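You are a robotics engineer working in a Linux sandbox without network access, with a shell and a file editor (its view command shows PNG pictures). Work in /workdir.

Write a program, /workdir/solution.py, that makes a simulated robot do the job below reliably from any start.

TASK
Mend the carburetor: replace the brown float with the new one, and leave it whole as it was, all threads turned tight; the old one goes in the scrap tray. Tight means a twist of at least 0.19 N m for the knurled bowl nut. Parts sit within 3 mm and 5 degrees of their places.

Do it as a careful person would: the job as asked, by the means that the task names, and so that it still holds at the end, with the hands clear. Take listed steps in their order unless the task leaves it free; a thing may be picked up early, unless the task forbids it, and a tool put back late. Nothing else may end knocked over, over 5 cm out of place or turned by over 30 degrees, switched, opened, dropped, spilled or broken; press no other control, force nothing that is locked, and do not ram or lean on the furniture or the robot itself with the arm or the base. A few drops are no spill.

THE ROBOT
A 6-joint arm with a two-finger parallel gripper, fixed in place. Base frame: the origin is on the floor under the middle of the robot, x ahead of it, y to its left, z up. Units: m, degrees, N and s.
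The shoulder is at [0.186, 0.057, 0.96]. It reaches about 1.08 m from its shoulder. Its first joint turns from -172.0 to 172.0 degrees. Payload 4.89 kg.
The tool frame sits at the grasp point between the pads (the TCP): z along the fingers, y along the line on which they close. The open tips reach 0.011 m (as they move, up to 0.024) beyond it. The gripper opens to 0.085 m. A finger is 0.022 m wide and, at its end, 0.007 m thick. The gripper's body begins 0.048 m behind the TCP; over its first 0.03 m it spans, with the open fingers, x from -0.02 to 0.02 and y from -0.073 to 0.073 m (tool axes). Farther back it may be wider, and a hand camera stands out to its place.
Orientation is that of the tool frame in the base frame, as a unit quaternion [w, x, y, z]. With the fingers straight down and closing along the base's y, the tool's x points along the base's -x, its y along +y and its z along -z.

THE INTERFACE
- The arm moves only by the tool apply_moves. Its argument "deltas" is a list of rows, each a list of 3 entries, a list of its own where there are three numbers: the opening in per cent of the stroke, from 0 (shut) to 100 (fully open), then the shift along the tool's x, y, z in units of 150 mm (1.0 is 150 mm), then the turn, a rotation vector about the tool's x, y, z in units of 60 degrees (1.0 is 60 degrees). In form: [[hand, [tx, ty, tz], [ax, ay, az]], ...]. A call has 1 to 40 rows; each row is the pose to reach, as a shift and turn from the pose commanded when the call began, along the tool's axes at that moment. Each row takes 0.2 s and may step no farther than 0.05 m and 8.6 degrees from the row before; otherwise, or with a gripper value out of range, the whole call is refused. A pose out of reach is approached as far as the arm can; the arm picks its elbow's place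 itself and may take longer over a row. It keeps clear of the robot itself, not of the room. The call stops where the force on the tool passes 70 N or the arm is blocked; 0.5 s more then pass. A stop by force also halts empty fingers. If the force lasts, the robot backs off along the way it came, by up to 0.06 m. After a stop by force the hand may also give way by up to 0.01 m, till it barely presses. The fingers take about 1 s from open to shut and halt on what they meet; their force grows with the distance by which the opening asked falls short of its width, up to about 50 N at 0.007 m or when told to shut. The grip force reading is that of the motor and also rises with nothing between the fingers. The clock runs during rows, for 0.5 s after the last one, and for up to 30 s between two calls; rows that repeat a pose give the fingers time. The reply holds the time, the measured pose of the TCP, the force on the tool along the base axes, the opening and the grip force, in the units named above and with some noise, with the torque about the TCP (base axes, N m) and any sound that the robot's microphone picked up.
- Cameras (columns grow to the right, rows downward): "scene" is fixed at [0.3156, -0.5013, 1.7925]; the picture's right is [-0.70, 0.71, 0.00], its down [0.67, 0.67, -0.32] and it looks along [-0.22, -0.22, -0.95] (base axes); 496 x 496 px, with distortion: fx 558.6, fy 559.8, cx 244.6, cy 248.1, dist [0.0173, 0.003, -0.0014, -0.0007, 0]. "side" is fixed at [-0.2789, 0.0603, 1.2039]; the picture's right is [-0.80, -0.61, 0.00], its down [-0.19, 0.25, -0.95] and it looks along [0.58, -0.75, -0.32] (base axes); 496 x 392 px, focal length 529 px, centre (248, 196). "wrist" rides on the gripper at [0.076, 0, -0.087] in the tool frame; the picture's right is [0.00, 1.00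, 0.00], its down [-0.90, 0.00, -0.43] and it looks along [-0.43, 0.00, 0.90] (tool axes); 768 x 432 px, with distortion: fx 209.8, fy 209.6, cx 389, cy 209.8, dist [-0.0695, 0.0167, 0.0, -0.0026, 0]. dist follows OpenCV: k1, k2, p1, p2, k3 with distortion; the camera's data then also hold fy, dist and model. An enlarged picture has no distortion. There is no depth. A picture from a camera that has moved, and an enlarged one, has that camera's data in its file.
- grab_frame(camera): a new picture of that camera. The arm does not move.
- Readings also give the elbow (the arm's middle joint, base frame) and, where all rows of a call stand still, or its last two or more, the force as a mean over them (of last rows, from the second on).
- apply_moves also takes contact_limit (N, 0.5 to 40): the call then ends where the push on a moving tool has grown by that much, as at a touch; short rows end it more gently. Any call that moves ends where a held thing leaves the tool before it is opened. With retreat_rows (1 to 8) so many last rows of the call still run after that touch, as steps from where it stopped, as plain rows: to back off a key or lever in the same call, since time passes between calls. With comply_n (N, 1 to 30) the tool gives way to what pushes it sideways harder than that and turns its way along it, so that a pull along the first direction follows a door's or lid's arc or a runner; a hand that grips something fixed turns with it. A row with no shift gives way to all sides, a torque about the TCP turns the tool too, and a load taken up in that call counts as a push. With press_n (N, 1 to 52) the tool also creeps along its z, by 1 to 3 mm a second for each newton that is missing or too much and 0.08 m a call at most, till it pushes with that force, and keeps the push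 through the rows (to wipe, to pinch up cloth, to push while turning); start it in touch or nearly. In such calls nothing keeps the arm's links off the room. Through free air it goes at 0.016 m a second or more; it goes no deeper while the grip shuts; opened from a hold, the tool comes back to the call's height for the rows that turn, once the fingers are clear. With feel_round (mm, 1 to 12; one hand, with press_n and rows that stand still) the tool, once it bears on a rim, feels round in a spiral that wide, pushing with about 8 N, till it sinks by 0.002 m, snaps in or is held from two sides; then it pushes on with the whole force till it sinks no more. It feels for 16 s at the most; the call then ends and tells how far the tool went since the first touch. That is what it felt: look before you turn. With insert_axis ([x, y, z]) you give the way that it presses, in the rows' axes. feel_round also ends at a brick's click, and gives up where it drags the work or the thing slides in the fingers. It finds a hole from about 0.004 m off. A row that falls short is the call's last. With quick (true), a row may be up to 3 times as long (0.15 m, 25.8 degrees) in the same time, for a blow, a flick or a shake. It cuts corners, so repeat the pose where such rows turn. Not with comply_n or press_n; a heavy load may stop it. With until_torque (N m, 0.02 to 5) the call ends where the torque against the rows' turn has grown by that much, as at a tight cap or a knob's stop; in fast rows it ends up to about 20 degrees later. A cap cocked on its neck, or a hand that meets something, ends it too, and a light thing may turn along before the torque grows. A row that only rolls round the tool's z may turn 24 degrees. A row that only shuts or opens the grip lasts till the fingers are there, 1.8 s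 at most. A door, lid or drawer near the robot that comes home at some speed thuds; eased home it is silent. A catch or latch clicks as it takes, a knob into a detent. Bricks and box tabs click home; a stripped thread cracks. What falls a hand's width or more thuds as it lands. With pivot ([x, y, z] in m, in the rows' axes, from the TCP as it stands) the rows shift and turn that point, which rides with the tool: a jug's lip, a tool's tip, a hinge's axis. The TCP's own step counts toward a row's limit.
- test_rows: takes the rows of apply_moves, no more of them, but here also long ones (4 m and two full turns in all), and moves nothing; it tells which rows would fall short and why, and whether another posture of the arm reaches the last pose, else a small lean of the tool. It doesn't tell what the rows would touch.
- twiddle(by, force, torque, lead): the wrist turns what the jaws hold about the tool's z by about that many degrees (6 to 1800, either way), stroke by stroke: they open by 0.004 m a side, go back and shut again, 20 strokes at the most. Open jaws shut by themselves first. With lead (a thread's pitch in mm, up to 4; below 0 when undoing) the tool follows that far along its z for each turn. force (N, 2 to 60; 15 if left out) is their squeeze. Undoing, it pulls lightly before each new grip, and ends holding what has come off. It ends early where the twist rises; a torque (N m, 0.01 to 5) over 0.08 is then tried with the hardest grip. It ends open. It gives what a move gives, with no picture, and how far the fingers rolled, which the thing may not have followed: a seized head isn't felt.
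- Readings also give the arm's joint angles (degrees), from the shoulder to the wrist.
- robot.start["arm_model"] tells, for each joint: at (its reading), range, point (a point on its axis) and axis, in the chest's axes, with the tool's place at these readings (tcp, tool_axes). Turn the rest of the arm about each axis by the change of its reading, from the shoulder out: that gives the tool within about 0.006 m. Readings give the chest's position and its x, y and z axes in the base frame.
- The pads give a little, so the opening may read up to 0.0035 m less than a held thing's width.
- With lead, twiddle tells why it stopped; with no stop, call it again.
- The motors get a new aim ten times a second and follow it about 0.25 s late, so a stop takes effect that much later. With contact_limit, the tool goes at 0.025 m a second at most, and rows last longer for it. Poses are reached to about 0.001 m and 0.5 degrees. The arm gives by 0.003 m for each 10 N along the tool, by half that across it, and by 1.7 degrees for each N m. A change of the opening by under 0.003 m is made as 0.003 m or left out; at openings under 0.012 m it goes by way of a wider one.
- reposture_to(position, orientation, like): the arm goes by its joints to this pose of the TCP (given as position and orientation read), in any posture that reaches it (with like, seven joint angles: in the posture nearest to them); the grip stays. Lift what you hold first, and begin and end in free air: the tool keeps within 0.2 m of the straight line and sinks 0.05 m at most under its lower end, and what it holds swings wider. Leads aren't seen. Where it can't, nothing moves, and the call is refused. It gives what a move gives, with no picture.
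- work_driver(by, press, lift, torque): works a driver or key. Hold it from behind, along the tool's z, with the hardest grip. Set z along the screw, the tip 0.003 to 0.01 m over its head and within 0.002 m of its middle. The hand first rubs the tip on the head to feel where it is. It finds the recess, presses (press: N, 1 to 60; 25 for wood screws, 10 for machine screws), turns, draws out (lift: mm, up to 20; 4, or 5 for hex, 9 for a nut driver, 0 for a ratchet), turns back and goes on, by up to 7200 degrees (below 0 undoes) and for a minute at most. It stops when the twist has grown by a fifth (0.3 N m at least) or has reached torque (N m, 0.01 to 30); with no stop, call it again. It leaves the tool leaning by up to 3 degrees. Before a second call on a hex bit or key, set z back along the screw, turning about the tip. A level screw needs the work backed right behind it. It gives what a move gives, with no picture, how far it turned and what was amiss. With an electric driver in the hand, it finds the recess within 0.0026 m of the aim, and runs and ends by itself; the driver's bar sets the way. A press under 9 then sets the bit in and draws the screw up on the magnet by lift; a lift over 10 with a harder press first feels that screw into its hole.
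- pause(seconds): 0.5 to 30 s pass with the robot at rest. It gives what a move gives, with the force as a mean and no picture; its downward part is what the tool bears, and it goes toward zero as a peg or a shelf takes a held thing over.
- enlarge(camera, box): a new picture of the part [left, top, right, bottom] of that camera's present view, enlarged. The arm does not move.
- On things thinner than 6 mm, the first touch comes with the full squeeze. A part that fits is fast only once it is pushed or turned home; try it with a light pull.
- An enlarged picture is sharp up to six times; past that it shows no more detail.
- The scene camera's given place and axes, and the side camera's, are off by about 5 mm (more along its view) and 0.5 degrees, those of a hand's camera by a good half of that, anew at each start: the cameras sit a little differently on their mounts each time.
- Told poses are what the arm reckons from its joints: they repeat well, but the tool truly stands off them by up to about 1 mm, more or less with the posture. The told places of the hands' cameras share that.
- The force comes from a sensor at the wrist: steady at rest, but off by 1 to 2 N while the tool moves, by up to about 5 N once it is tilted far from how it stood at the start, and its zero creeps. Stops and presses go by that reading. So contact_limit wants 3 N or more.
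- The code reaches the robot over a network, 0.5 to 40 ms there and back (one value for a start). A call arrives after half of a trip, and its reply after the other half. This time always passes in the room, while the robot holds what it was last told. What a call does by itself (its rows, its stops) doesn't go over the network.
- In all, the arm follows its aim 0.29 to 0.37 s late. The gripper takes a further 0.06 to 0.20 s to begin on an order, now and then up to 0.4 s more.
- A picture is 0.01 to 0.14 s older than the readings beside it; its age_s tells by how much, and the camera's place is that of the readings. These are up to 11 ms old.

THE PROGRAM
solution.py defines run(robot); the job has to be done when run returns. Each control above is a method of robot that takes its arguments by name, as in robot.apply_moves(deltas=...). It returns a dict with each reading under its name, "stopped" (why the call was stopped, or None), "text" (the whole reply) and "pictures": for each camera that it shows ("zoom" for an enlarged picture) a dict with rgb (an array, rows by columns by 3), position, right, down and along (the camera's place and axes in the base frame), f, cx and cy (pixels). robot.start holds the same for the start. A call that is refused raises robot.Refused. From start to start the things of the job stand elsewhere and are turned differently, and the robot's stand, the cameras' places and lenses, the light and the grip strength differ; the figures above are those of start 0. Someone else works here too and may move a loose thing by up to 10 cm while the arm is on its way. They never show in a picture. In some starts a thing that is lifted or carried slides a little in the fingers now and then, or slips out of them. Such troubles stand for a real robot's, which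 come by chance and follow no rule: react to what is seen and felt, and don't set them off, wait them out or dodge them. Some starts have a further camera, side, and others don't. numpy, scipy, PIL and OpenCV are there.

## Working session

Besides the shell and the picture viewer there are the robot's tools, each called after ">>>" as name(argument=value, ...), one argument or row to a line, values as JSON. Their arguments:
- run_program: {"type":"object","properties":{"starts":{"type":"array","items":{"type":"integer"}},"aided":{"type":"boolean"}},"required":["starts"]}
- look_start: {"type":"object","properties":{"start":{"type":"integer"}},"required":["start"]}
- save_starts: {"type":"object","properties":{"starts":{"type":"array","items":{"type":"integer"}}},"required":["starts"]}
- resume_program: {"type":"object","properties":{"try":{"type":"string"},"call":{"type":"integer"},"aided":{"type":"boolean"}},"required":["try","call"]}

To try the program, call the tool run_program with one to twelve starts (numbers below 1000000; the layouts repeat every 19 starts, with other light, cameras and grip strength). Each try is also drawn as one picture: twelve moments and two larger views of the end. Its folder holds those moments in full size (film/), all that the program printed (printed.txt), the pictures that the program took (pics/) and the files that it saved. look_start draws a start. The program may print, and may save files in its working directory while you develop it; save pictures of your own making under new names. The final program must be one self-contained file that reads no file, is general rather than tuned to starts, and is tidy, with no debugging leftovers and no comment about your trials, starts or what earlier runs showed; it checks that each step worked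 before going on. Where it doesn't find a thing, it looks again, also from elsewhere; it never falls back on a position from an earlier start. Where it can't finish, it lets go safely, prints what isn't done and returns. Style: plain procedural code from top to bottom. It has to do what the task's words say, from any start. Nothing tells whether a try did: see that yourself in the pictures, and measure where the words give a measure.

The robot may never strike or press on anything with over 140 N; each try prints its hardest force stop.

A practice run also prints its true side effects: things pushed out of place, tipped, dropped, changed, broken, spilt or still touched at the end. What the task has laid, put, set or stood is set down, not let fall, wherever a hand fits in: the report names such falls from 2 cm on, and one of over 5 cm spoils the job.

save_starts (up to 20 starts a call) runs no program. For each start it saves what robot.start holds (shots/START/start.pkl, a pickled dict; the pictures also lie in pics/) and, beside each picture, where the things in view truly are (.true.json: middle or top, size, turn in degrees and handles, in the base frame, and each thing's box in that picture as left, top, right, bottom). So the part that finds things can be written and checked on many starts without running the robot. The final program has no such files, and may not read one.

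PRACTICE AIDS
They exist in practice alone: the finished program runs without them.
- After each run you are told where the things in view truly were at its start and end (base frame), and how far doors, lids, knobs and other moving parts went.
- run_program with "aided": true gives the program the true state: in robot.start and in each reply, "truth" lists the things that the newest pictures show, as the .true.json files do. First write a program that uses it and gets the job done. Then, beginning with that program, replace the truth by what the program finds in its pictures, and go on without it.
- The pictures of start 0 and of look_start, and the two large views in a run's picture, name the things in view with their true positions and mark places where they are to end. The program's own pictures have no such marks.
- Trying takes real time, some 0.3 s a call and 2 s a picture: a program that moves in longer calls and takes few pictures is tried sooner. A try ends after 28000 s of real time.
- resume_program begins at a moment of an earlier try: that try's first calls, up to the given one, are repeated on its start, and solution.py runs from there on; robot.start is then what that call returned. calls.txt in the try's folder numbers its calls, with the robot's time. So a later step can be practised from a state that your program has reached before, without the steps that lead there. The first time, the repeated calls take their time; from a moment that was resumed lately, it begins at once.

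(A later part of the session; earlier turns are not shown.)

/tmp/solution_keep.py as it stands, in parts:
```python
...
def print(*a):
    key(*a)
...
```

>>> run_program(
  starts=[1002,2001,2002,5000,5001,5002,5003,5004,5005,5006,5007,5008],
)

```text
start 1002: the program ran to its end; ended at 720 s after 384 calls; force stops 0; side effects: none; picture: runs/059_start1002/film.png
truly, at the start (base frame, m): new float middle [0.123, -0.948, 0.75], turned 90.0 degrees; float bowl middle [-0.02, -0.875, 0.826], turned 180.0 degrees; knurled bowl nut middle [-0.02, -0.875, 0.854], turned 180.0 degrees; scrap tray top [0.24, -0.875, 0.744], turned 180.0 degrees
truly, at the end (base frame, m): new float middle [-0.02, -0.875, 0.822], turned 96.0 degrees; float bowl middle [-0.02, -0.875, 0.826], turned -180.0 degrees; red sealing washer middle [-0.02, -0.875, 0.845], turned 165.0 degrees; knurled bowl nut middle [-0.02, -0.875, 0.854], turned 131.0 degrees; brown float middle [0.24, -0.875, 0.754], turned -163.0 degrees; scrap tray top [0.24, -0.875, 0.744], turned 180.0 degrees; carburetor parts board middle [-0.215, -0.865, 0.752], turned 180.0 degrees; scrap tray middle [0.24, -0.875, 0.755], turned 180.0 degrees; carburetor leaflet middle [-0.013, -1.117, 0.873], turned -176.0 degrees
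The sealing washer slipped out of the fingers.
The carburetor is mended.

start 2001: the program ran to its end; ended at 722 s after 423 calls; force stops 0; side effects: none; picture: runs/059_start2001/film.png
truly, at the start (base frame, m): new float middle [0.089, -0.857, 0.75], turned 98.0 degrees; float bowl middle [-0.02, -0.825, 0.826], turned 180.0 degrees; knurled bowl nut middle [-0.02, -0.825, 0.854], turned 180.0 degrees; scrap tray top [0.24, -0.825, 0.744], turned 180.0 degrees; blue-topped workpiece middle [-0.275, -0.39, 0.75], turned 90.0 degrees; short parallel middle [-0.37, -0.365, 0.748], turned 90.0 degrees; short parallel middle [-0.37, -0.415, 0.748], turned 90.0 degrees
truly, at the end (base frame, m): new float middle [-0.02, -0.825, 0.822], turned 165.0 degrees; float bowl middle [-0.02, -0.825, 0.826], turned 169.0 degrees; red sealing washer middle [-0.02, -0.825, 0.845], turned -178.0 degrees; knurled bowl nut middle [-0.02, -0.825, 0.854], turned 115.0 degrees; brown float middle [0.241, -0.825, 0.754], turned -162.0 degrees; scrap tray top [0.24, -0.825, 0.744], turned 180.0 degrees; carburetor parts board middle [-0.215, -0.815, 0.752], turned 180.0 degrees; scrap tray middle [0.24, -0.825, 0.755], turned 180.0 degrees
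The float bowl slipped out of the fingers.
The carburetor is mended.

start 2002: the program ran to its end; ended at 727 s after 453 calls; force stops 0; side effects: none; picture: runs/059_start2002/film.png
truly, at the start (base frame, m): new float middle [0.105, -0.64, 0.75], turned 63.0 degrees; float bowl middle [-0.02, -0.775, 0.826], turned 180.0 degrees; knurled bowl nut middle [-0.02, -0.775, 0.854], turned 180.0 degrees; scrap tray top [0.109, -0.82, 0.744], turned -179.0 degrees; blue-topped workpiece middle [-0.275, -0.34, 0.75], turned 90.0 degrees; short parallel middle [-0.37, -0.315, 0.748], turned 90.0 degrees; short parallel middle [-0.37, -0.365, 0.748], turned 90.0 degrees
truly, at the end (base frame, m): new float middle [-0.02, -0.775, 0.822], turned 53.0 degrees; float bowl middle [-0.02, -0.774, 0.826], turned -180.0 degrees; red sealing washer middle [-0.02, -0.774, 0.845], turned -177.0 degrees; knurled bowl nut middle [-0.02, -0.775, 0.854], turned 132.0 degrees; brown float middle [0.109, -0.82, 0.754], turned -171.0 degrees; scrap tray top [0.109, -0.82, 0.744], turned -179.0 degrees; scrap tray middle [0.109, -0.82, 0.755], turned -179.0 degrees; carburetor parts board middle [-0.215, -0.765, 0.752], turned 180.0 degrees
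The carburetor is mended.

start 5000: the program ran to its end; ended at 688 s after 320 calls; force stops 0; side effects: none; picture: runs/059_start5000/film.png
truly, at the start (base frame, m): new float middle [0.883, -0.028, 0.75], turned -57.0 degrees; float bowl middle [0.775, -0.07, 0.826], turned -90.0 degrees; red sealing washer middle [0.775, -0.07, 0.845], turned -90.0 degrees; knurled bowl nut middle [0.775, -0.07, 0.854], turned -90.0 degrees; scrap tray top [0.775, 0.19, 0.744], turned -90.0 degrees; tall flange nut middle [0.731, 0.311, 0.754], turned -90.0 degrees; tall flange nut middle [0.731, 0.367, 0.754], turned -90.0 degrees; tall flange nut middle [0.731, 0.423, 0.754], turned -90.0 degrees; tall flange nut middle [0.731, 0.479, 0.754], turned -90.0 degrees; bearing cup middle [0.797, 0.311, 0.761], turned -90.0 degrees; joint parts board middle [0.765, 0.395, 0.747], turned -90.0 degrees; bearing cup middle [0.797, 0.367, 0.761], turned -90.0 degrees; scrap tray middle [0.775, 0.19, 0.755], turned -90.0 degrees; bearing cup middle [0.797, 0.423, 0.761], turned -90.0 degrees
truly, at the end (base frame, m): new float middle [0.775, -0.07, 0.822], turned -46.0 degrees; float bowl middle [0.775, -0.069, 0.826], turned -90.0 degrees; red sealing washer middle [0.775, -0.07, 0.845], turned -91.0 degrees; knurled bowl nut middle [0.775, -0.07, 0.854], turned -136.0 degrees; brown float middle [0.775, 0.188, 0.754], turned -69.0 degrees; scrap tray top [0.775, 0.19, 0.744], turned -90.0 degrees; carburetor parts board middle [0.765, -0.265, 0.752], turned -90.0 degrees; scrap tray middle [0.775, 0.19, 0.755], turned -90.0 degrees
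The carburetor is mended.

start 5001: the program ran to its end; ended at 884 s after 470 calls; force stops 0; side effects: none; picture: runs/059_start5001/film.png
truly, at the start (base frame, m): new float middle [0.669, 0.035, 0.75], turned -4.0 degrees; float bowl middle [0.775, -0.17, 0.826], turned -90.0 degrees; red sealing washer middle [0.775, -0.17, 0.845], turned -90.0 degrees; knurled bowl nut middle [0.775, -0.17, 0.854], turned -90.0 degrees; scrap tray top [0.775, 0.09, 0.744], turned -90.0 degrees; scrap tray middle [0.775, 0.09, 0.755], turned -90.0 degrees; tall flange nut middle [0.731, 0.211, 0.754], turned -90.0 degrees; tall flange nut middle [0.731, 0.267, 0.754], turned -90.0 degrees; bearing cup middle [0.797, 0.211, 0.761], turned -90.0 degrees
truly, at the end (base frame, m): new float middle [0.775, -0.17, 0.822], turned -20.0 degrees; float bowl middle [0.776, -0.17, 0.826], turned 41.0 degrees; red sealing washer middle [0.774, -0.17, 0.845], turned -92.0 degrees; knurled bowl nut middle [0.775, -0.17, 0.854], turned -142.0 degrees; brown float middle [0.775, 0.09, 0.754], turned -69.0 degrees; scrap tray top [0.775, 0.093, 0.744], turned -90.0 degrees; carburetor parts board middle [0.765, -0.365, 0.752], turned -90.0 degrees; carburetor leaflet middle [1.004, -0.106, 0.873], turned -101.0 degrees; scrap tray middle [0.775, 0.093, 0.755], turned -90.0 degrees
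The float bowl slipped out of the fingers.
The float bowl slipped out of the fingers.
The float bowl slipped out of the fingers.
The carburetor is mended.

start 5002: the program ran to its end; ended at 745 s after 346 calls; force stops 0; side effects: none; picture: runs/059_start5002/film.png
truly, at the start (base frame, m): new float middle [0.711, -0.023, 0.75], turned 172.0 degrees; float bowl middle [0.825, -0.17, 0.826], turned -90.0 degrees; knurled bowl nut middle [0.825, -0.17, 0.854], turned -90.0 degrees; scrap tray top [0.825, 0.09, 0.744], turned -90.0 degrees
truly, at the end (base frame, m): new float middle [0.825, -0.17, 0.822], turned 162.0 degrees; float bowl middle [0.825, -0.17, 0.826], turned -90.0 degrees; red sealing washer middle [0.825, -0.17, 0.845], turned -90.0 degrees; knurled bowl nut middle [0.825, -0.17, 0.854], turned -144.0 degrees; brown float middle [0.825, 0.088, 0.754], turned 64.0 degrees; scrap tray top [0.825, 0.09, 0.744], turned -90.0 degrees; carburetor parts board middle [0.815, -0.365, 0.752], turned -90.0 degrees; scrap tray middle [0.825, 0.09, 0.755], turned -90.0 degrees; carburetor leaflet middle [1.123, -0.191, 0.873], turned -77.0 degrees
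The brown float slipped out of the fingers.
The carburetor is mended.

start 5003: the program ran to its end; ended at 719 s after 428 calls; force stops 0; side effects: none; picture: runs/059_start5003/film.png
truly, at the start (base frame, m): new float middle [0.089, -0.857, 0.75], turned 98.0 degrees; float bowl middle [-0.02, -0.825, 0.826], turned 180.0 degrees; red sealing washer middle [-0.02, -0.825, 0.845], turned 180.0 degrees; knurled bowl nut middle [-0.02, -0.825, 0.854], turned 180.0 degrees; scrap tray top [0.24, -0.825, 0.744], turned 180.0 degrees
truly, at the end (base frame, m): new float middle [-0.021, -0.825, 0.822], turned 165.0 degrees; float bowl middle [-0.02, -0.825, 0.826], turned -179.0 degrees; red sealing washer middle [-0.02, -0.825, 0.845], turned -178.0 degrees; knurled bowl nut middle [-0.02, -0.825, 0.854], turned 135.0 degrees; brown float middle [0.238, -0.825, 0.754], turned -162.0 degrees; scrap tray top [0.24, -0.825, 0.744], turned 180.0 degrees; carburetor parts board middle [-0.215, -0.815, 0.752], turned 180.0 degrees; scrap tray middle [0.24, -0.825, 0.755], turned 180.0 degrees
The carburetor is mended.

start 5004: the program ran to its end; ended at 740 s after 475 calls; force stops 0; side effects: none; picture: runs/059_start5004/film.png
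truly, at the start (base frame, m): new float middle [0.105, -0.64, 0.75], turned 63.0 degrees; float bowl middle [-0.02, -0.775, 0.826], turned -180.0 degrees; knurled bowl nut middle [-0.02, -0.775, 0.854], turned -180.0 degrees; scrap tray top [0.109, -0.82, 0.744], turned -179.0 degrees
truly, at the end (base frame, m): new float middle [-0.02, -0.774, 0.822], turned 53.0 degrees; float bowl middle [-0.02, -0.775, 0.826], turned -179.0 degrees; red sealing washer middle [-0.02, -0.775, 0.845], turned -171.0 degrees; knurled bowl nut middle [-0.02, -0.775, 0.854], turned 131.0 degrees; brown float middle [0.108, -0.821, 0.754], turned -170.0 degrees; scrap tray top [0.109, -0.82, 0.744], turned -179.0 degrees; scrap tray middle [0.109, -0.82, 0.755], turned -179.0 degrees; carburetor parts board middle [-0.215, -0.765, 0.752], turned -180.0 degrees
The sealing washer slipped out of the fingers.
The carburetor is mended.

start 5005: the program ran to its end; ended at 740 s after 341 calls; force stops 0; side effects: none; picture: runs/059_start5005/film.png
truly, at the start (base frame, m): new float middle [0.754, -0.194, 0.75], turned 155.0 degrees; float bowl middle [0.875, -0.22, 0.826], turned -90.0 degrees; knurled bowl nut middle [0.875, -0.22, 0.854], turned -90.0 degrees; scrap tray top [0.916, -0.079, 0.744], turned -99.0 degrees; blue-topped workpiece middle [0.44, -0.475, 0.75], turned 180.0 degrees; short parallel middle [0.415, -0.57, 0.748], turned 180.0 degrees; short parallel middle [0.465, -0.57, 0.748], turned 180.0 degrees; strap clamp middle [0.443, -0.645, 0.745], turned 180.0 degrees; strap clamp middle [0.443, -0.693, 0.745], turned 180.0 degrees
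truly, at the end (base frame, m): new float middle [0.875, -0.22, 0.822], turned 155.0 degrees; float bowl middle [0.875, -0.22, 0.826], turned -83.0 degrees; red sealing washer middle [0.874, -0.22, 0.845], turned -75.0 degrees; knurled bowl nut middle [0.875, -0.22, 0.854], turned -177.0 degrees; brown float middle [0.914, -0.078, 0.754], turned -80.0 degrees; scrap tray top [0.916, -0.079, 0.744], turned -99.0 degrees; scrap tray middle [0.916, -0.079, 0.755], turned -99.0 degrees; carburetor parts board middle [0.865, -0.415, 0.752], turned -90.0 degrees
The bowl nut slipped out of the fingers.
The carburetor is mended.

start 5006: the program ran to its end; ended at 700 s after 335 calls; force stops 0; side effects: none; picture: runs/059_start5006/film.png
truly, at the start (base frame, m): new float middle [0.791, 0.064, 0.75], turned -23.0 degrees; float bowl middle [0.825, -0.07, 0.826], turned -90.0 degrees; knurled bowl nut middle [0.825, -0.07, 0.854], turned -90.0 degrees; scrap tray top [0.825, 0.19, 0.744], turned -90.0 degrees; blue-topped workpiece middle [0.39, -0.325, 0.75], turned 180.0 degrees; short parallel middle [0.415, -0.42, 0.748], turned 180.0 degrees; short parallel middle [0.365, -0.42, 0.748], turned 180.0 degrees; strap clamp middle [0.393, -0.495, 0.745], turned 180.0 degrees
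truly, at the end (base frame, m): new float middle [0.825, -0.07, 0.822], turned -33.0 degrees; float bowl middle [0.825, -0.07, 0.826], turned -85.0 degrees; red sealing washer middle [0.825, -0.07, 0.845], turned -88.0 degrees; knurled bowl nut middle [0.825, -0.07, 0.854], turned -137.0 degrees; brown float middle [0.825, 0.19, 0.754], turned -71.0 degrees; scrap tray top [0.825, 0.19, 0.744], turned -90.0 degrees; carburetor parts board middle [0.815, -0.265, 0.752], turned -90.0 degrees; scrap tray middle [0.825, 0.19, 0.755], turned -90.0 degrees
The carburetor is mended.

start 5007: the program ran to its end; ended at 721 s after 335 calls; force stops 0; side effects: none; picture: runs/059_start5007/film.png
truly, at the start (base frame, m): new float middle [0.7, 0.0, 0.75], turned -46.0 degrees; float bowl middle [0.875, -0.12, 0.826], turned -90.0 degrees; knurled bowl nut middle [0.875, -0.12, 0.854], turned -90.0 degrees; scrap tray top [0.875, 0.14, 0.744], turned -90.0 degrees
truly, at the end (base frame, m): new float middle [0.875, -0.12, 0.822], turned -54.0 degrees; float bowl middle [0.875, -0.12, 0.826], turned -90.0 degrees; red sealing washer middle [0.875, -0.12, 0.845], turned -90.0 degrees; knurled bowl nut middle [0.875, -0.12, 0.854], turned -84.0 degrees; brown float middle [0.876, 0.138, 0.754], turned -72.0 degrees; scrap tray top [0.875, 0.14, 0.744], turned -90.0 degrees; carburetor parts board middle [0.865, -0.315, 0.752], turned -90.0 degrees; scrap tray middle [0.875, 0.14, 0.755], turned -90.0 degrees; carburetor leaflet middle [1.153, -0.184, 0.873], turned -104.0 degrees
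The bowl nut slipped out of the fingers.
The carburetor is mended.

start 5008: the program ran to its end; ended at 674 s after 317 calls; force stops 0; side effects: none; picture: runs/059_start5008/film.png
truly, at the start (base frame, m): new float middle [0.934, 0.009, 0.75], turned 177.0 degrees; float bowl middle [0.875, -0.12, 0.826], turned -90.0 degrees; knurled bowl nut middle [0.875, -0.12, 0.854], turned -90.0 degrees; scrap tray top [0.875, 0.14, 0.744], turned -90.0 degrees; blue-topped workpiece middle [0.44, -0.375, 0.75], turned 180.0 degrees; short parallel middle [0.415, -0.47, 0.748], turned 180.0 degrees; short parallel middle [0.465, -0.47, 0.748], turned 180.0 degrees
truly, at the end (base frame, m): new float middle [0.875, -0.12, 0.822], turned 168.0 degrees; float bowl middle [0.875, -0.12, 0.826], turned -89.0 degrees; red sealing washer middle [0.875, -0.12, 0.845], turned -87.0 degrees; knurled bowl nut middle [0.875, -0.12, 0.854], turned -135.0 degrees; brown float middle [0.875, 0.138, 0.754], turned -72.0 degrees; scrap tray top [0.875, 0.14, 0.744], turned -90.0 degrees; carburetor parts board middle [0.865, -0.315, 0.752], turned -90.0 degrees; scrap tray middle [0.875, 0.14, 0.755], turned -90.0 degrees
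The carburetor is mended.
```

```bash
cd /workdir; tail -32 runs/059_start5007/calls.txt | awk '{printf "%s %s %s | ", $1,$2,$4}'; echo; grep twiddle runs/059_start5007/calls.txt | awk '{printf "%s %s | ", $1,$2}'; echo;  grep twiddle runs/059_start5008/calls.txt | awk '{printf "%s %s | ", $1,$2}'; cat > solution.py <<'E'
import numpy as np
def run(robot):
    def yaw():
        return [t for t in robot.grab_frame(camera='wrist').get('truth', []) if 'knurled' in t['name'] and 'centre' in t][0]['yaw']
    def go(deg):
        return robot.apply_moves(deltas=[[0, [0, 0, 0], [0, 0, deg / 60]]] * 2)
    print(robot.start['position'], robot.start['finger_gap'])
    zero = np.mean([robot.pause(seconds=0.5)['moment'][2] for _ in range(8)])
    go(0)
    print('off', ' '.join('%.2f@%d' % (go(-2)['moment'][2] - zero, yaw()) for k in range(22)))
    print('on ', ' '.join('%.2f@%d' % (go(2)['moment'][2] - zero, yaw()) for k in range(28)))
E
```

```text
304 688.9 apply_moves | 305 688.9 enlarge | 306 690.3 apply_moves | 307 691.9 apply_moves | 308 693.0 pause | 309 694.0 pause | 310 695.0 pause | 311 696.0 pause | 312 697.6 apply_moves | 313 698.7 apply_moves | 314 699.8 apply_moves | 315 700.8 apply_moves | 316 701.9 apply_moves | 317 703.0 apply_moves | 318 704.0 apply_moves | 319 705.1 apply_moves | 320 706.1 apply_moves | 321 707.2 apply_moves | 322 708.3 apply_moves | 323 709.3 apply_moves | 324 710.4 apply_moves | 325 711.5 apply_moves | 326 712.5 apply_moves | 327 713.6 apply_moves | 328 714.6 apply_moves | 329 715.7 apply_moves | 330 717.1 apply_moves | 331 718.4 apply_moves | 332 719.5 apply_moves | 333 719.5 test_rows | 334 721.1 apply_moves | 335 721.2 grab_frame | 
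34 108.6 | 38 182.6 | 42 240.1 | 287 538.1 | 291 582.1 | 295 626.4 | 299 671.4 | 303 687.5 | 
34 108.3 | 38 180.8 | 42 237.3 | 274 503.2 | 278 546.1 | 282 589.3 | 286 632.2 | 290 647.1 | 
```

>>> resume_program(
  try="059_start5007",
  call=330,
  aided=true,
)

```text
start 5007: the program ran to its end; ended at 781 s after 109 calls; force stops 0; side effects: cb nut is still touched; picture: runs/060_start5007/film.png
truly, at the start (base frame, m): new float middle [0.7, 0.0, 0.75], turned -46.0 degrees; float bowl middle [0.875, -0.12, 0.826], turned -90.0 degrees; knurled bowl nut middle [0.875, -0.12, 0.854], turned -90.0 degrees; scrap tray top [0.875, 0.14, 0.744], turned -90.0 degrees
truly, at the end (base frame, m): new float middle [0.875, -0.12, 0.822], turned -54.0 degrees; float bowl middle [0.875, -0.12, 0.826], turned -90.0 degrees; red sealing washer middle [0.875, -0.12, 0.845], turned -90.0 degrees; knurled bowl nut middle [0.875, -0.12, 0.854], turned -91.0 degrees; brown float middle [0.876, 0.138, 0.754], turned -72.0 degrees; scrap tray top [0.875, 0.14, 0.744], turned -90.0 degrees; carburetor parts board middle [0.865, -0.315, 0.752], turned -90.0 degrees; carburetor leaflet middle [1.153, -0.184, 0.873], turned -104.0 degrees; scrap tray middle [0.875, 0.14, 0.755], turned -90.0 degrees; bearing cup middle [0.897, 0.261, 0.761], turned -90.0 degrees; tall flange nut middle [0.831, 0.261, 0.754], turned -90.0 degrees
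[0.8749, -0.12, 0.8754] 0.0404
off -0.08@-84 -0.18@-83 -0.23@-83 -0.24@-81 -0.22@-79 -0.23@-77 -0.17@-76 -0.21@-74 -0.11@-72 -0.18@-70 -0.18@-68 -0.07@-66 -0.10@-64 -0.13@-62 -0.15@-60 -0.08@-58 -0.07@-56 -0.09@-54 -0.04@-52 -0.08@-50 -0.06@-48 -0.06@-46
on  0.09@-47 0.07@-49 0.08@-51 0.08@-53 0.08@-55 0.07@-57 0.12@-59 0.11@-61 0.15@-62 0.15@-64 0.15@-66 0.17@-68 0.24@-69 0.21@-71 0.19@-73 0.26@-74 0.28@-76 0.27@-78 0.26@-79 0.39@-81 0.30@-82 0.31@-84 0.32@-85 0.40@-87 0.39@-88 0.38@-90 0.33@-90 0.35@-91
```

```bash
cd /workdir; cp dev/main.py solution.py
```

```text
(no output)
```

>>> run_program(
  starts=[5009,5010,5011,5012,5013,5014,5015,5016,5017,5018,71234,90417],
)

```text
start 5009: the program ran to its end; ended at 708 s after 321 calls; force stops 0; side effects: none; picture: runs/061_start5009/film.png
truly, at the start (base frame, m): new float middle [0.797, 0.079, 0.75], turned 134.0 degrees; float bowl middle [0.775, -0.07, 0.826], turned -90.0 degrees; knurled bowl nut middle [0.775, -0.07, 0.854], turned -90.0 degrees; scrap tray top [0.775, 0.19, 0.744], turned -90.0 degrees; blue-topped workpiece middle [0.34, -0.325, 0.75], turned 180.0 degrees; short parallel middle [0.365, -0.42, 0.748], turned 180.0 degrees; short parallel middle [0.315, -0.42, 0.748], turned 180.0 degrees
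truly, at the end (base frame, m): new float middle [0.775, -0.07, 0.822], turned 63.0 degrees; float bowl middle [0.775, -0.07, 0.826], turned -90.0 degrees; red sealing washer middle [0.775, -0.07, 0.845], turned -88.0 degrees; knurled bowl nut middle [0.775, -0.07, 0.854], turned -140.0 degrees; brown float middle [0.776, 0.189, 0.754], turned -70.0 degrees; scrap tray top [0.775, 0.19, 0.744], turned -90.0 degrees; carburetor parts board middle [0.765, -0.265, 0.752], turned -90.0 degrees; scrap tray middle [0.775, 0.19, 0.755], turned -90.0 degrees; carburetor leaflet middle [1.016, -0.095, 0.873], turned -85.0 degrees
The carburetor is mended.

start 5010: the program ran to its end; ended at 713 s after 337 calls; force stops 0; side effects: none; picture: runs/061_start5010/film.png
truly, at the start (base frame, m): new float middle [0.703, 0.015, 0.75], turned -138.0 degrees; float bowl middle [0.825, -0.17, 0.826], turned -90.0 degrees; knurled bowl nut middle [0.825, -0.17, 0.854], turned -90.0 degrees; scrap tray top [0.825, 0.09, 0.744], turned -90.0 degrees; tall flange nut middle [0.781, 0.211, 0.754], turned -90.0 degrees; tall flange nut middle [0.781, 0.267, 0.754], turned -90.0 degrees; scrap tray middle [0.825, 0.09, 0.755], turned -90.0 degrees; bearing cup middle [0.847, 0.211, 0.761], turned -90.0 degrees; tall flange nut middle [0.781, 0.323, 0.754], turned -90.0 degrees
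truly, at the end (base frame, m): new float middle [0.825, -0.17, 0.822], turned -151.0 degrees; float bowl middle [0.826, -0.17, 0.826], turned -90.0 degrees; red sealing washer middle [0.825, -0.17, 0.845], turned -88.0 degrees; knurled bowl nut middle [0.825, -0.17, 0.854], turned -124.0 degrees; brown float middle [0.826, 0.091, 0.754], turned -70.0 degrees; scrap tray top [0.825, 0.09, 0.744], turned -90.0 degrees; carburetor parts board middle [0.815, -0.365, 0.752], turned -90.0 degrees; scrap tray middle [0.825, 0.09, 0.755], turned -90.0 degrees
The bowl nut slipped out of the fingers.
The carburetor is mended.

start 5011: the program ran to its end; ended at 743 s after 403 calls; force stops 0; side effects: none; picture: runs/061_start5011/film.png
truly, at the start (base frame, m): new float middle [0.124, -0.948, 0.75], turned 90.0 degrees; float bowl middle [-0.02, -0.875, 0.826], turned -180.0 degrees; red sealing washer middle [-0.02, -0.875, 0.845], turned -180.0 degrees; knurled bowl nut middle [-0.02, -0.875, 0.854], turned -180.0 degrees; scrap tray top [0.24, -0.875, 0.744], turned 180.0 degrees
truly, at the end (base frame, m): new float middle [-0.02, -0.876, 0.822], turned 83.0 degrees; float bowl middle [-0.02, -0.876, 0.826], turned -180.0 degrees; red sealing washer middle [-0.02, -0.875, 0.845], turned -178.0 degrees; knurled bowl nut middle [-0.02, -0.875, 0.854], turned 131.0 degrees; brown float middle [0.237, -0.875, 0.754], turned -163.0 degrees; scrap tray top [0.24, -0.875, 0.744], turned 180.0 degrees; carburetor parts board middle [-0.215, -0.865, 0.752], turned -180.0 degrees; scrap tray middle [0.24, -0.875, 0.755], turned 180.0 degrees; carburetor leaflet middle [-0.013, -1.117, 0.873], turned -176.0 degrees
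The carburetor is mended.

start 5012: the program ran to its end; ended at 734 s after 351 calls; force stops 0; side effects: none; picture: runs/061_start5012/film.png
truly, at the start (base frame, m): new float middle [0.698, -0.113, 0.75], turned 98.0 degrees; float bowl middle [0.825, -0.17, 0.826], turned -90.0 degrees; knurled bowl nut middle [0.825, -0.17, 0.854], turned -90.0 degrees; scrap tray top [0.762, 0.022, 0.744], turned 65.0 degrees; blue-topped workpiece middle [0.39, -0.425, 0.75], turned 180.0 degrees; short parallel middle [0.415, -0.52, 0.748], turned 180.0 degrees; short parallel middle [0.365, -0.52, 0.748], turned 180.0 degrees; strap clamp middle [0.393, -0.595, 0.745], turned 180.0 degrees; strap clamp middle [0.393, -0.643, 0.745], turned 180.0 degrees; tall step block middle [0.435, -0.695, 0.762], turned 180.0 degrees; tall step block middle [0.355, -0.695, 0.762], turned 180.0 degrees
truly, at the end (base frame, m): new float middle [0.825, -0.171, 0.822], turned 95.0 degrees; float bowl middle [0.825, -0.17, 0.826], turned -90.0 degrees; red sealing washer middle [0.825, -0.171, 0.845], turned -36.0 degrees; knurled bowl nut middle [0.825, -0.17, 0.854], turned -142.0 degrees; brown float middle [0.759, 0.022, 0.754], turned -75.0 degrees; scrap tray top [0.762, 0.022, 0.744], turned 65.0 degrees; scrap tray middle [0.762, 0.022, 0.755], turned 65.0 degrees; carburetor parts board middle [0.815, -0.365, 0.752], turned -90.0 degrees
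The sealing washer slipped out of the fingers.
The carburetor is mended.

start 5013: the program ran to its end; ended at 711 s after 340 calls; force stops 0; side effects: none; picture: runs/061_start5013/film.png
truly, at the start (base frame, m): new float middle [0.716, -0.087, 0.75], turned 142.0 degrees; float bowl middle [0.825, -0.17, 0.826], turned -90.0 degrees; knurled bowl nut middle [0.825, -0.17, 0.854], turned -90.0 degrees; scrap tray top [0.825, 0.09, 0.744], turned -90.0 degrees; tall flange nut middle [0.781, 0.211, 0.754], turned -90.0 degrees; scrap tray middle [0.825, 0.09, 0.755], turned -90.0 degrees; tall flange nut middle [0.781, 0.267, 0.754], turned -90.0 degrees; bearing cup middle [0.847, 0.211, 0.761], turned -90.0 degrees; tall flange nut middle [0.781, 0.323, 0.754], turned -90.0 degrees
truly, at the end (base frame, m): new float middle [0.825, -0.17, 0.822], turned 136.0 degrees; float bowl middle [0.825, -0.17, 0.826], turned -90.0 degrees; red sealing washer middle [0.825, -0.17, 0.845], turned -61.0 degrees; knurled bowl nut middle [0.825, -0.17, 0.854], turned -149.0 degrees; brown float middle [0.825, 0.091, 0.754], turned -71.0 degrees; scrap tray top [0.825, 0.09, 0.744], turned -90.0 degrees; carburetor parts board middle [0.815, -0.365, 0.752], turned -90.0 degrees; scrap tray middle [0.825, 0.09, 0.755], turned -90.0 degrees; carburetor leaflet middle [1.11, -0.21, 0.873], turned -78.0 degrees
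The carburetor is mended.

start 5014: the program ran to its end; ended at 708 s after 322 calls; force stops 0; side effects: none; picture: runs/061_start5014/film.png
truly, at the start (base frame, m): new float middle [0.835, 0.029, 0.75], turned 64.0 degrees; float bowl middle [0.875, -0.12, 0.826], turned -90.0 degrees; knurled bowl nut middle [0.875, -0.12, 0.854], turned -90.0 degrees; scrap tray top [0.875, 0.14, 0.744], turned -90.0 degrees; blue-topped workpiece middle [0.44, -0.375, 0.75], turned 180.0 degrees
truly, at the end (base frame, m): new float middle [0.875, -0.119, 0.822], turned 8.0 degrees; float bowl middle [0.876, -0.121, 0.826], turned -89.0 degrees; red sealing washer middle [0.875, -0.12, 0.845], turned -75.0 degrees; knurled bowl nut middle [0.875, -0.12, 0.854], turned -141.0 degrees; brown float middle [0.875, 0.141, 0.754], turned -72.0 degrees; scrap tray top [0.875, 0.14, 0.744], turned -90.0 degrees; carburetor parts board middle [0.865, -0.315, 0.752], turned -90.0 degrees; scrap tray middle [0.875, 0.14, 0.755], turned -90.0 degrees; carburetor leaflet middle [1.141, -0.134, 0.873], turned -74.0 degrees
The carburetor is mended.

start 5015: the program ran to its end; ended at 712 s after 322 calls; force stops 0; side effects: none; picture: runs/061_start5015/film.png
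truly, at the start (base frame, m): new float middle [0.861, 0.04, 0.75], turned 153.0 degrees; float bowl middle [0.875, -0.07, 0.826], turned -90.0 degrees; knurled bowl nut middle [0.875, -0.07, 0.854], turned -90.0 degrees; scrap tray top [0.758, 0.082, 0.744], turned -97.0 degrees; blue-topped workpiece middle [0.44, -0.325, 0.75], turned 180.0 degrees; short parallel middle [0.465, -0.42, 0.748], turned 180.0 degrees; short parallel middle [0.415, -0.42, 0.748], turned 180.0 degrees; strap clamp middle [0.443, -0.495, 0.745], turned 180.0 degrees
truly, at the end (base frame, m): new float middle [0.875, -0.07, 0.822], turned -170.0 degrees; float bowl middle [0.875, -0.07, 0.826], turned -90.0 degrees; red sealing washer middle [0.875, -0.07, 0.845], turned -89.0 degrees; knurled bowl nut middle [0.875, -0.07, 0.854], turned -139.0 degrees; brown float middle [0.758, 0.083, 0.754], turned -78.0 degrees; scrap tray top [0.758, 0.082, 0.744], turned -97.0 degrees; scrap tray middle [0.758, 0.082, 0.755], turned -97.0 degrees; carburetor parts board middle [0.865, -0.265, 0.752], turned -90.0 degrees
The carburetor is mended.

start 5016: the program ran to its end; ended at 716 s after 491 calls; force stops 0; side effects: none; picture: runs/061_start5016/film.png
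truly, at the start (base frame, m): new float middle [0.015, -0.598, 0.75], turned 4.0 degrees; float bowl middle [-0.02, -0.725, 0.826], turned 180.0 degrees; red sealing washer middle [-0.02, -0.725, 0.845], turned 180.0 degrees; knurled bowl nut middle [-0.02, -0.725, 0.854], turned 180.0 degrees; scrap tray top [0.142, -0.739, 0.744], turned 57.0 degrees; carburetor parts board middle [-0.215, -0.715, 0.752], turned 180.0 degrees; scrap tray middle [0.142, -0.739, 0.755], turned 57.0 degrees; carburetor leaflet middle [0.116, -1.034, 0.873], turned 165.0 degrees
truly, at the end (base frame, m): new float middle [-0.021, -0.724, 0.822], turned 2.0 degrees; float bowl middle [-0.021, -0.726, 0.826], turned -179.0 degrees; red sealing washer middle [-0.02, -0.725, 0.845], turned -179.0 degrees; knurled bowl nut middle [-0.02, -0.725, 0.854], turned 131.0 degrees; brown float middle [0.139, -0.737, 0.754], turned -138.0 degrees; scrap tray top [0.142, -0.739, 0.744], turned 57.0 degrees; scrap tray middle [0.142, -0.739, 0.755], turned 57.0 degrees; tall flange nut middle [0.361, -0.681, 0.754], turned 180.0 degrees; bearing cup middle [0.361, -0.747, 0.761], turned 180.0 degrees; carburetor parts board middle [-0.215, -0.715, 0.752], turned 180.0 degrees; tall flange nut middle [0.417, -0.681, 0.754], turned 180.0 degrees; bearing cup middle [0.417, -0.747, 0.761], turned 180.0 degrees; carburetor leaflet middle [0.116, -1.034, 0.873], turned 165.0 degrees
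The carburetor is mended.

start 5017: the program ran to its end; ended at 786 s after 423 calls; force stops 0; side effects: none; picture: runs/061_start5017/film.png
truly, at the start (base frame, m): new float middle [0.998, -0.123, 0.75], turned 71.0 degrees; float bowl middle [0.925, -0.07, 0.826], turned -90.0 degrees; knurled bowl nut middle [0.925, -0.07, 0.854], turned -90.0 degrees; scrap tray top [0.807, -0.032, 0.744], turned 122.0 degrees
truly, at the end (base frame, m): float bowl middle [0.925, -0.07, 0.826], turned -39.0 degrees; red sealing washer middle [0.925, -0.07, 0.845], turned -88.0 degrees; knurled bowl nut middle [0.925, -0.07, 0.854], turned -139.0 degrees; brown float middle [0.805, -0.034, 0.754], turned -90.0 degrees; scrap tray top [0.807, -0.032, 0.744], turned 122.0 degrees; scrap tray middle [0.807, -0.032, 0.755], turned 122.0 degrees; carburetor parts board middle [0.915, -0.265, 0.752], turned -90.0 degrees; carburetor leaflet middle [1.174, -0.123, 0.873], turned -81.0 degrees
The float bowl slipped out of the fingers.
The carburetor is mended.

start 5018: the program ran to its end; ended at 680 s after 320 calls; force stops 0; side effects: none; picture: runs/061_start5018/film.png
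truly, at the start (base frame, m): new float middle [0.9, -0.073, 0.75], turned 72.0 degrees; float bowl middle [0.875, -0.22, 0.826], turned -90.0 degrees; knurled bowl nut middle [0.875, -0.22, 0.854], turned -90.0 degrees; scrap tray top [0.754, -0.083, 0.744], turned 31.0 degrees; scrap tray middle [0.754, -0.083, 0.755], turned 31.0 degrees; tall flange nut middle [0.831, 0.161, 0.754], turned -90.0 degrees
truly, at the end (base frame, m): new float middle [0.875, -0.22, 0.822], turned 61.0 degrees; float bowl middle [0.875, -0.221, 0.826], turned -90.0 degrees; red sealing washer middle [0.875, -0.219, 0.845], turned -84.0 degrees; knurled bowl nut middle [0.875, -0.22, 0.854], turned -143.0 degrees; brown float middle [0.752, -0.082, 0.754], turned -112.0 degrees; scrap tray top [0.754, -0.083, 0.744], turned 31.0 degrees; scrap tray middle [0.754, -0.083, 0.755], turned 31.0 degrees; carburetor parts board middle [0.865, -0.415, 0.752], turned -90.0 degrees; carburetor leaflet middle [1.146, -0.266, 0.873], turned -99.0 degrees
The carburetor is mended.

start 71234: the program ran to its end; ended at 683 s after 326 calls; force stops 0; side effects: none; picture: runs/061_start71234/film.png
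truly, at the start (base frame, m): new float middle [0.883, -0.028, 0.75], turned -57.0 degrees; float bowl middle [0.775, -0.07, 0.826], turned -90.0 degrees; knurled bowl nut middle [0.775, -0.07, 0.854], turned -90.0 degrees; scrap tray top [0.775, 0.19, 0.744], turned -90.0 degrees
truly, at the end (base frame, m): new float middle [0.775, -0.07, 0.822], turned -47.0 degrees; float bowl middle [0.774, -0.07, 0.826], turned -90.0 degrees; red sealing washer middle [0.774, -0.07, 0.845], turned -89.0 degrees; knurled bowl nut middle [0.775, -0.07, 0.854], turned -141.0 degrees; brown float middle [0.776, 0.188, 0.754], turned -69.0 degrees; scrap tray top [0.775, 0.19, 0.744], turned -90.0 degrees; carburetor parts board middle [0.765, -0.265, 0.752], turned -90.0 degrees; scrap tray middle [0.775, 0.19, 0.755], turned -90.0 degrees
The carburetor is mended.

start 90417: the program ran to its end; ended at 719 s after 320 calls; force stops 0; side effects: none; picture: runs/061_start90417/film.png
truly, at the start (base frame, m): new float middle [0.698, -0.113, 0.75], turned 98.0 degrees; float bowl middle [0.825, -0.17, 0.826], turned -90.0 degrees; knurled bowl nut middle [0.825, -0.17, 0.854], turned -90.0 degrees; scrap tray top [0.762, 0.022, 0.744], turned 65.0 degrees; blue-topped workpiece middle [0.39, -0.425, 0.75], turned 180.0 degrees; short parallel middle [0.365, -0.52, 0.748], turned 180.0 degrees; short parallel middle [0.415, -0.52, 0.748], turned 180.0 degrees; strap clamp middle [0.393, -0.595, 0.745], turned 180.0 degrees
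truly, at the end (base frame, m): new float middle [0.825, -0.17, 0.822], turned 95.0 degrees; float bowl middle [0.825, -0.17, 0.826], turned -90.0 degrees; red sealing washer middle [0.825, -0.17, 0.845], turned -83.0 degrees; knurled bowl nut middle [0.825, -0.17, 0.854], turned -142.0 degrees; brown float middle [0.763, 0.021, 0.754], turned -75.0 degrees; scrap tray top [0.762, 0.022, 0.744], turned 65.0 degrees; scrap tray middle [0.762, 0.022, 0.755], turned 65.0 degrees; carburetor parts board middle [0.815, -0.365, 0.752], turned -90.0 degrees
The carburetor is mended.
```

```bash
cd /workdir; ls runs/061_start5017/pics | wc -l; ls runs/061_start5017/pics | grep png | tail -48 | tr '\n' ' '; python - <<'E'
import glob,cv2,numpy as np
fs=sorted(f for f in glob.glob('/workdir/runs/061_start5017/pics/*.png') if 'zoom' in f)
fs=fs[-48:]
tiles=[]
for f in fs:
    im=cv2.resize(cv2.imread(f),(200,113)); cv2.putText(im,f.split('/')[-1][:3],(2,12),0,0.45,(0,255,255),1); tiles.append(im)
while len(tiles)%6: tiles.append(tiles[0]*0)
cv2.imwrite('/tmp/m5017.png',np.vstack([np.hstack(tiles[i:i+6]) for i in range(0,len(tiles),6)]))
E
```

```text
200
210_wrist.png 211_zoom.png 216_wrist.png 217_zoom.png 218_wrist.png 221_wrist.png 226_zoom.png 228_zoom.png 232_zoom.png 240_wrist.png 241_zoom.png 242_wrist.png 268_wrist.png 269_zoom.png 299_zoom.png 302_zoom.png 306_zoom.png 314_wrist.png 315_zoom.png 319_wrist.png 320_zoom.png 326_zoom.png 328_zoom.png 332_zoom.png 335_zoom.png 345_wrist.png 346_zoom.png 350_wrist.png 351_zoom.png 356_zoom.png 358_zoom.png 362_zoom.png 370_wrist.png 371_zoom.png 375_wrist.png 376_zoom.png 381_zoom.png 383_zoom.png 387_zoom.png 395_wrist.png 396_zoom.png 398_zoom.png 403_zoom.png 408_zoom.png 413_zoom.png 418_zoom.png 422_zoom.png 452_wrist.png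 
```

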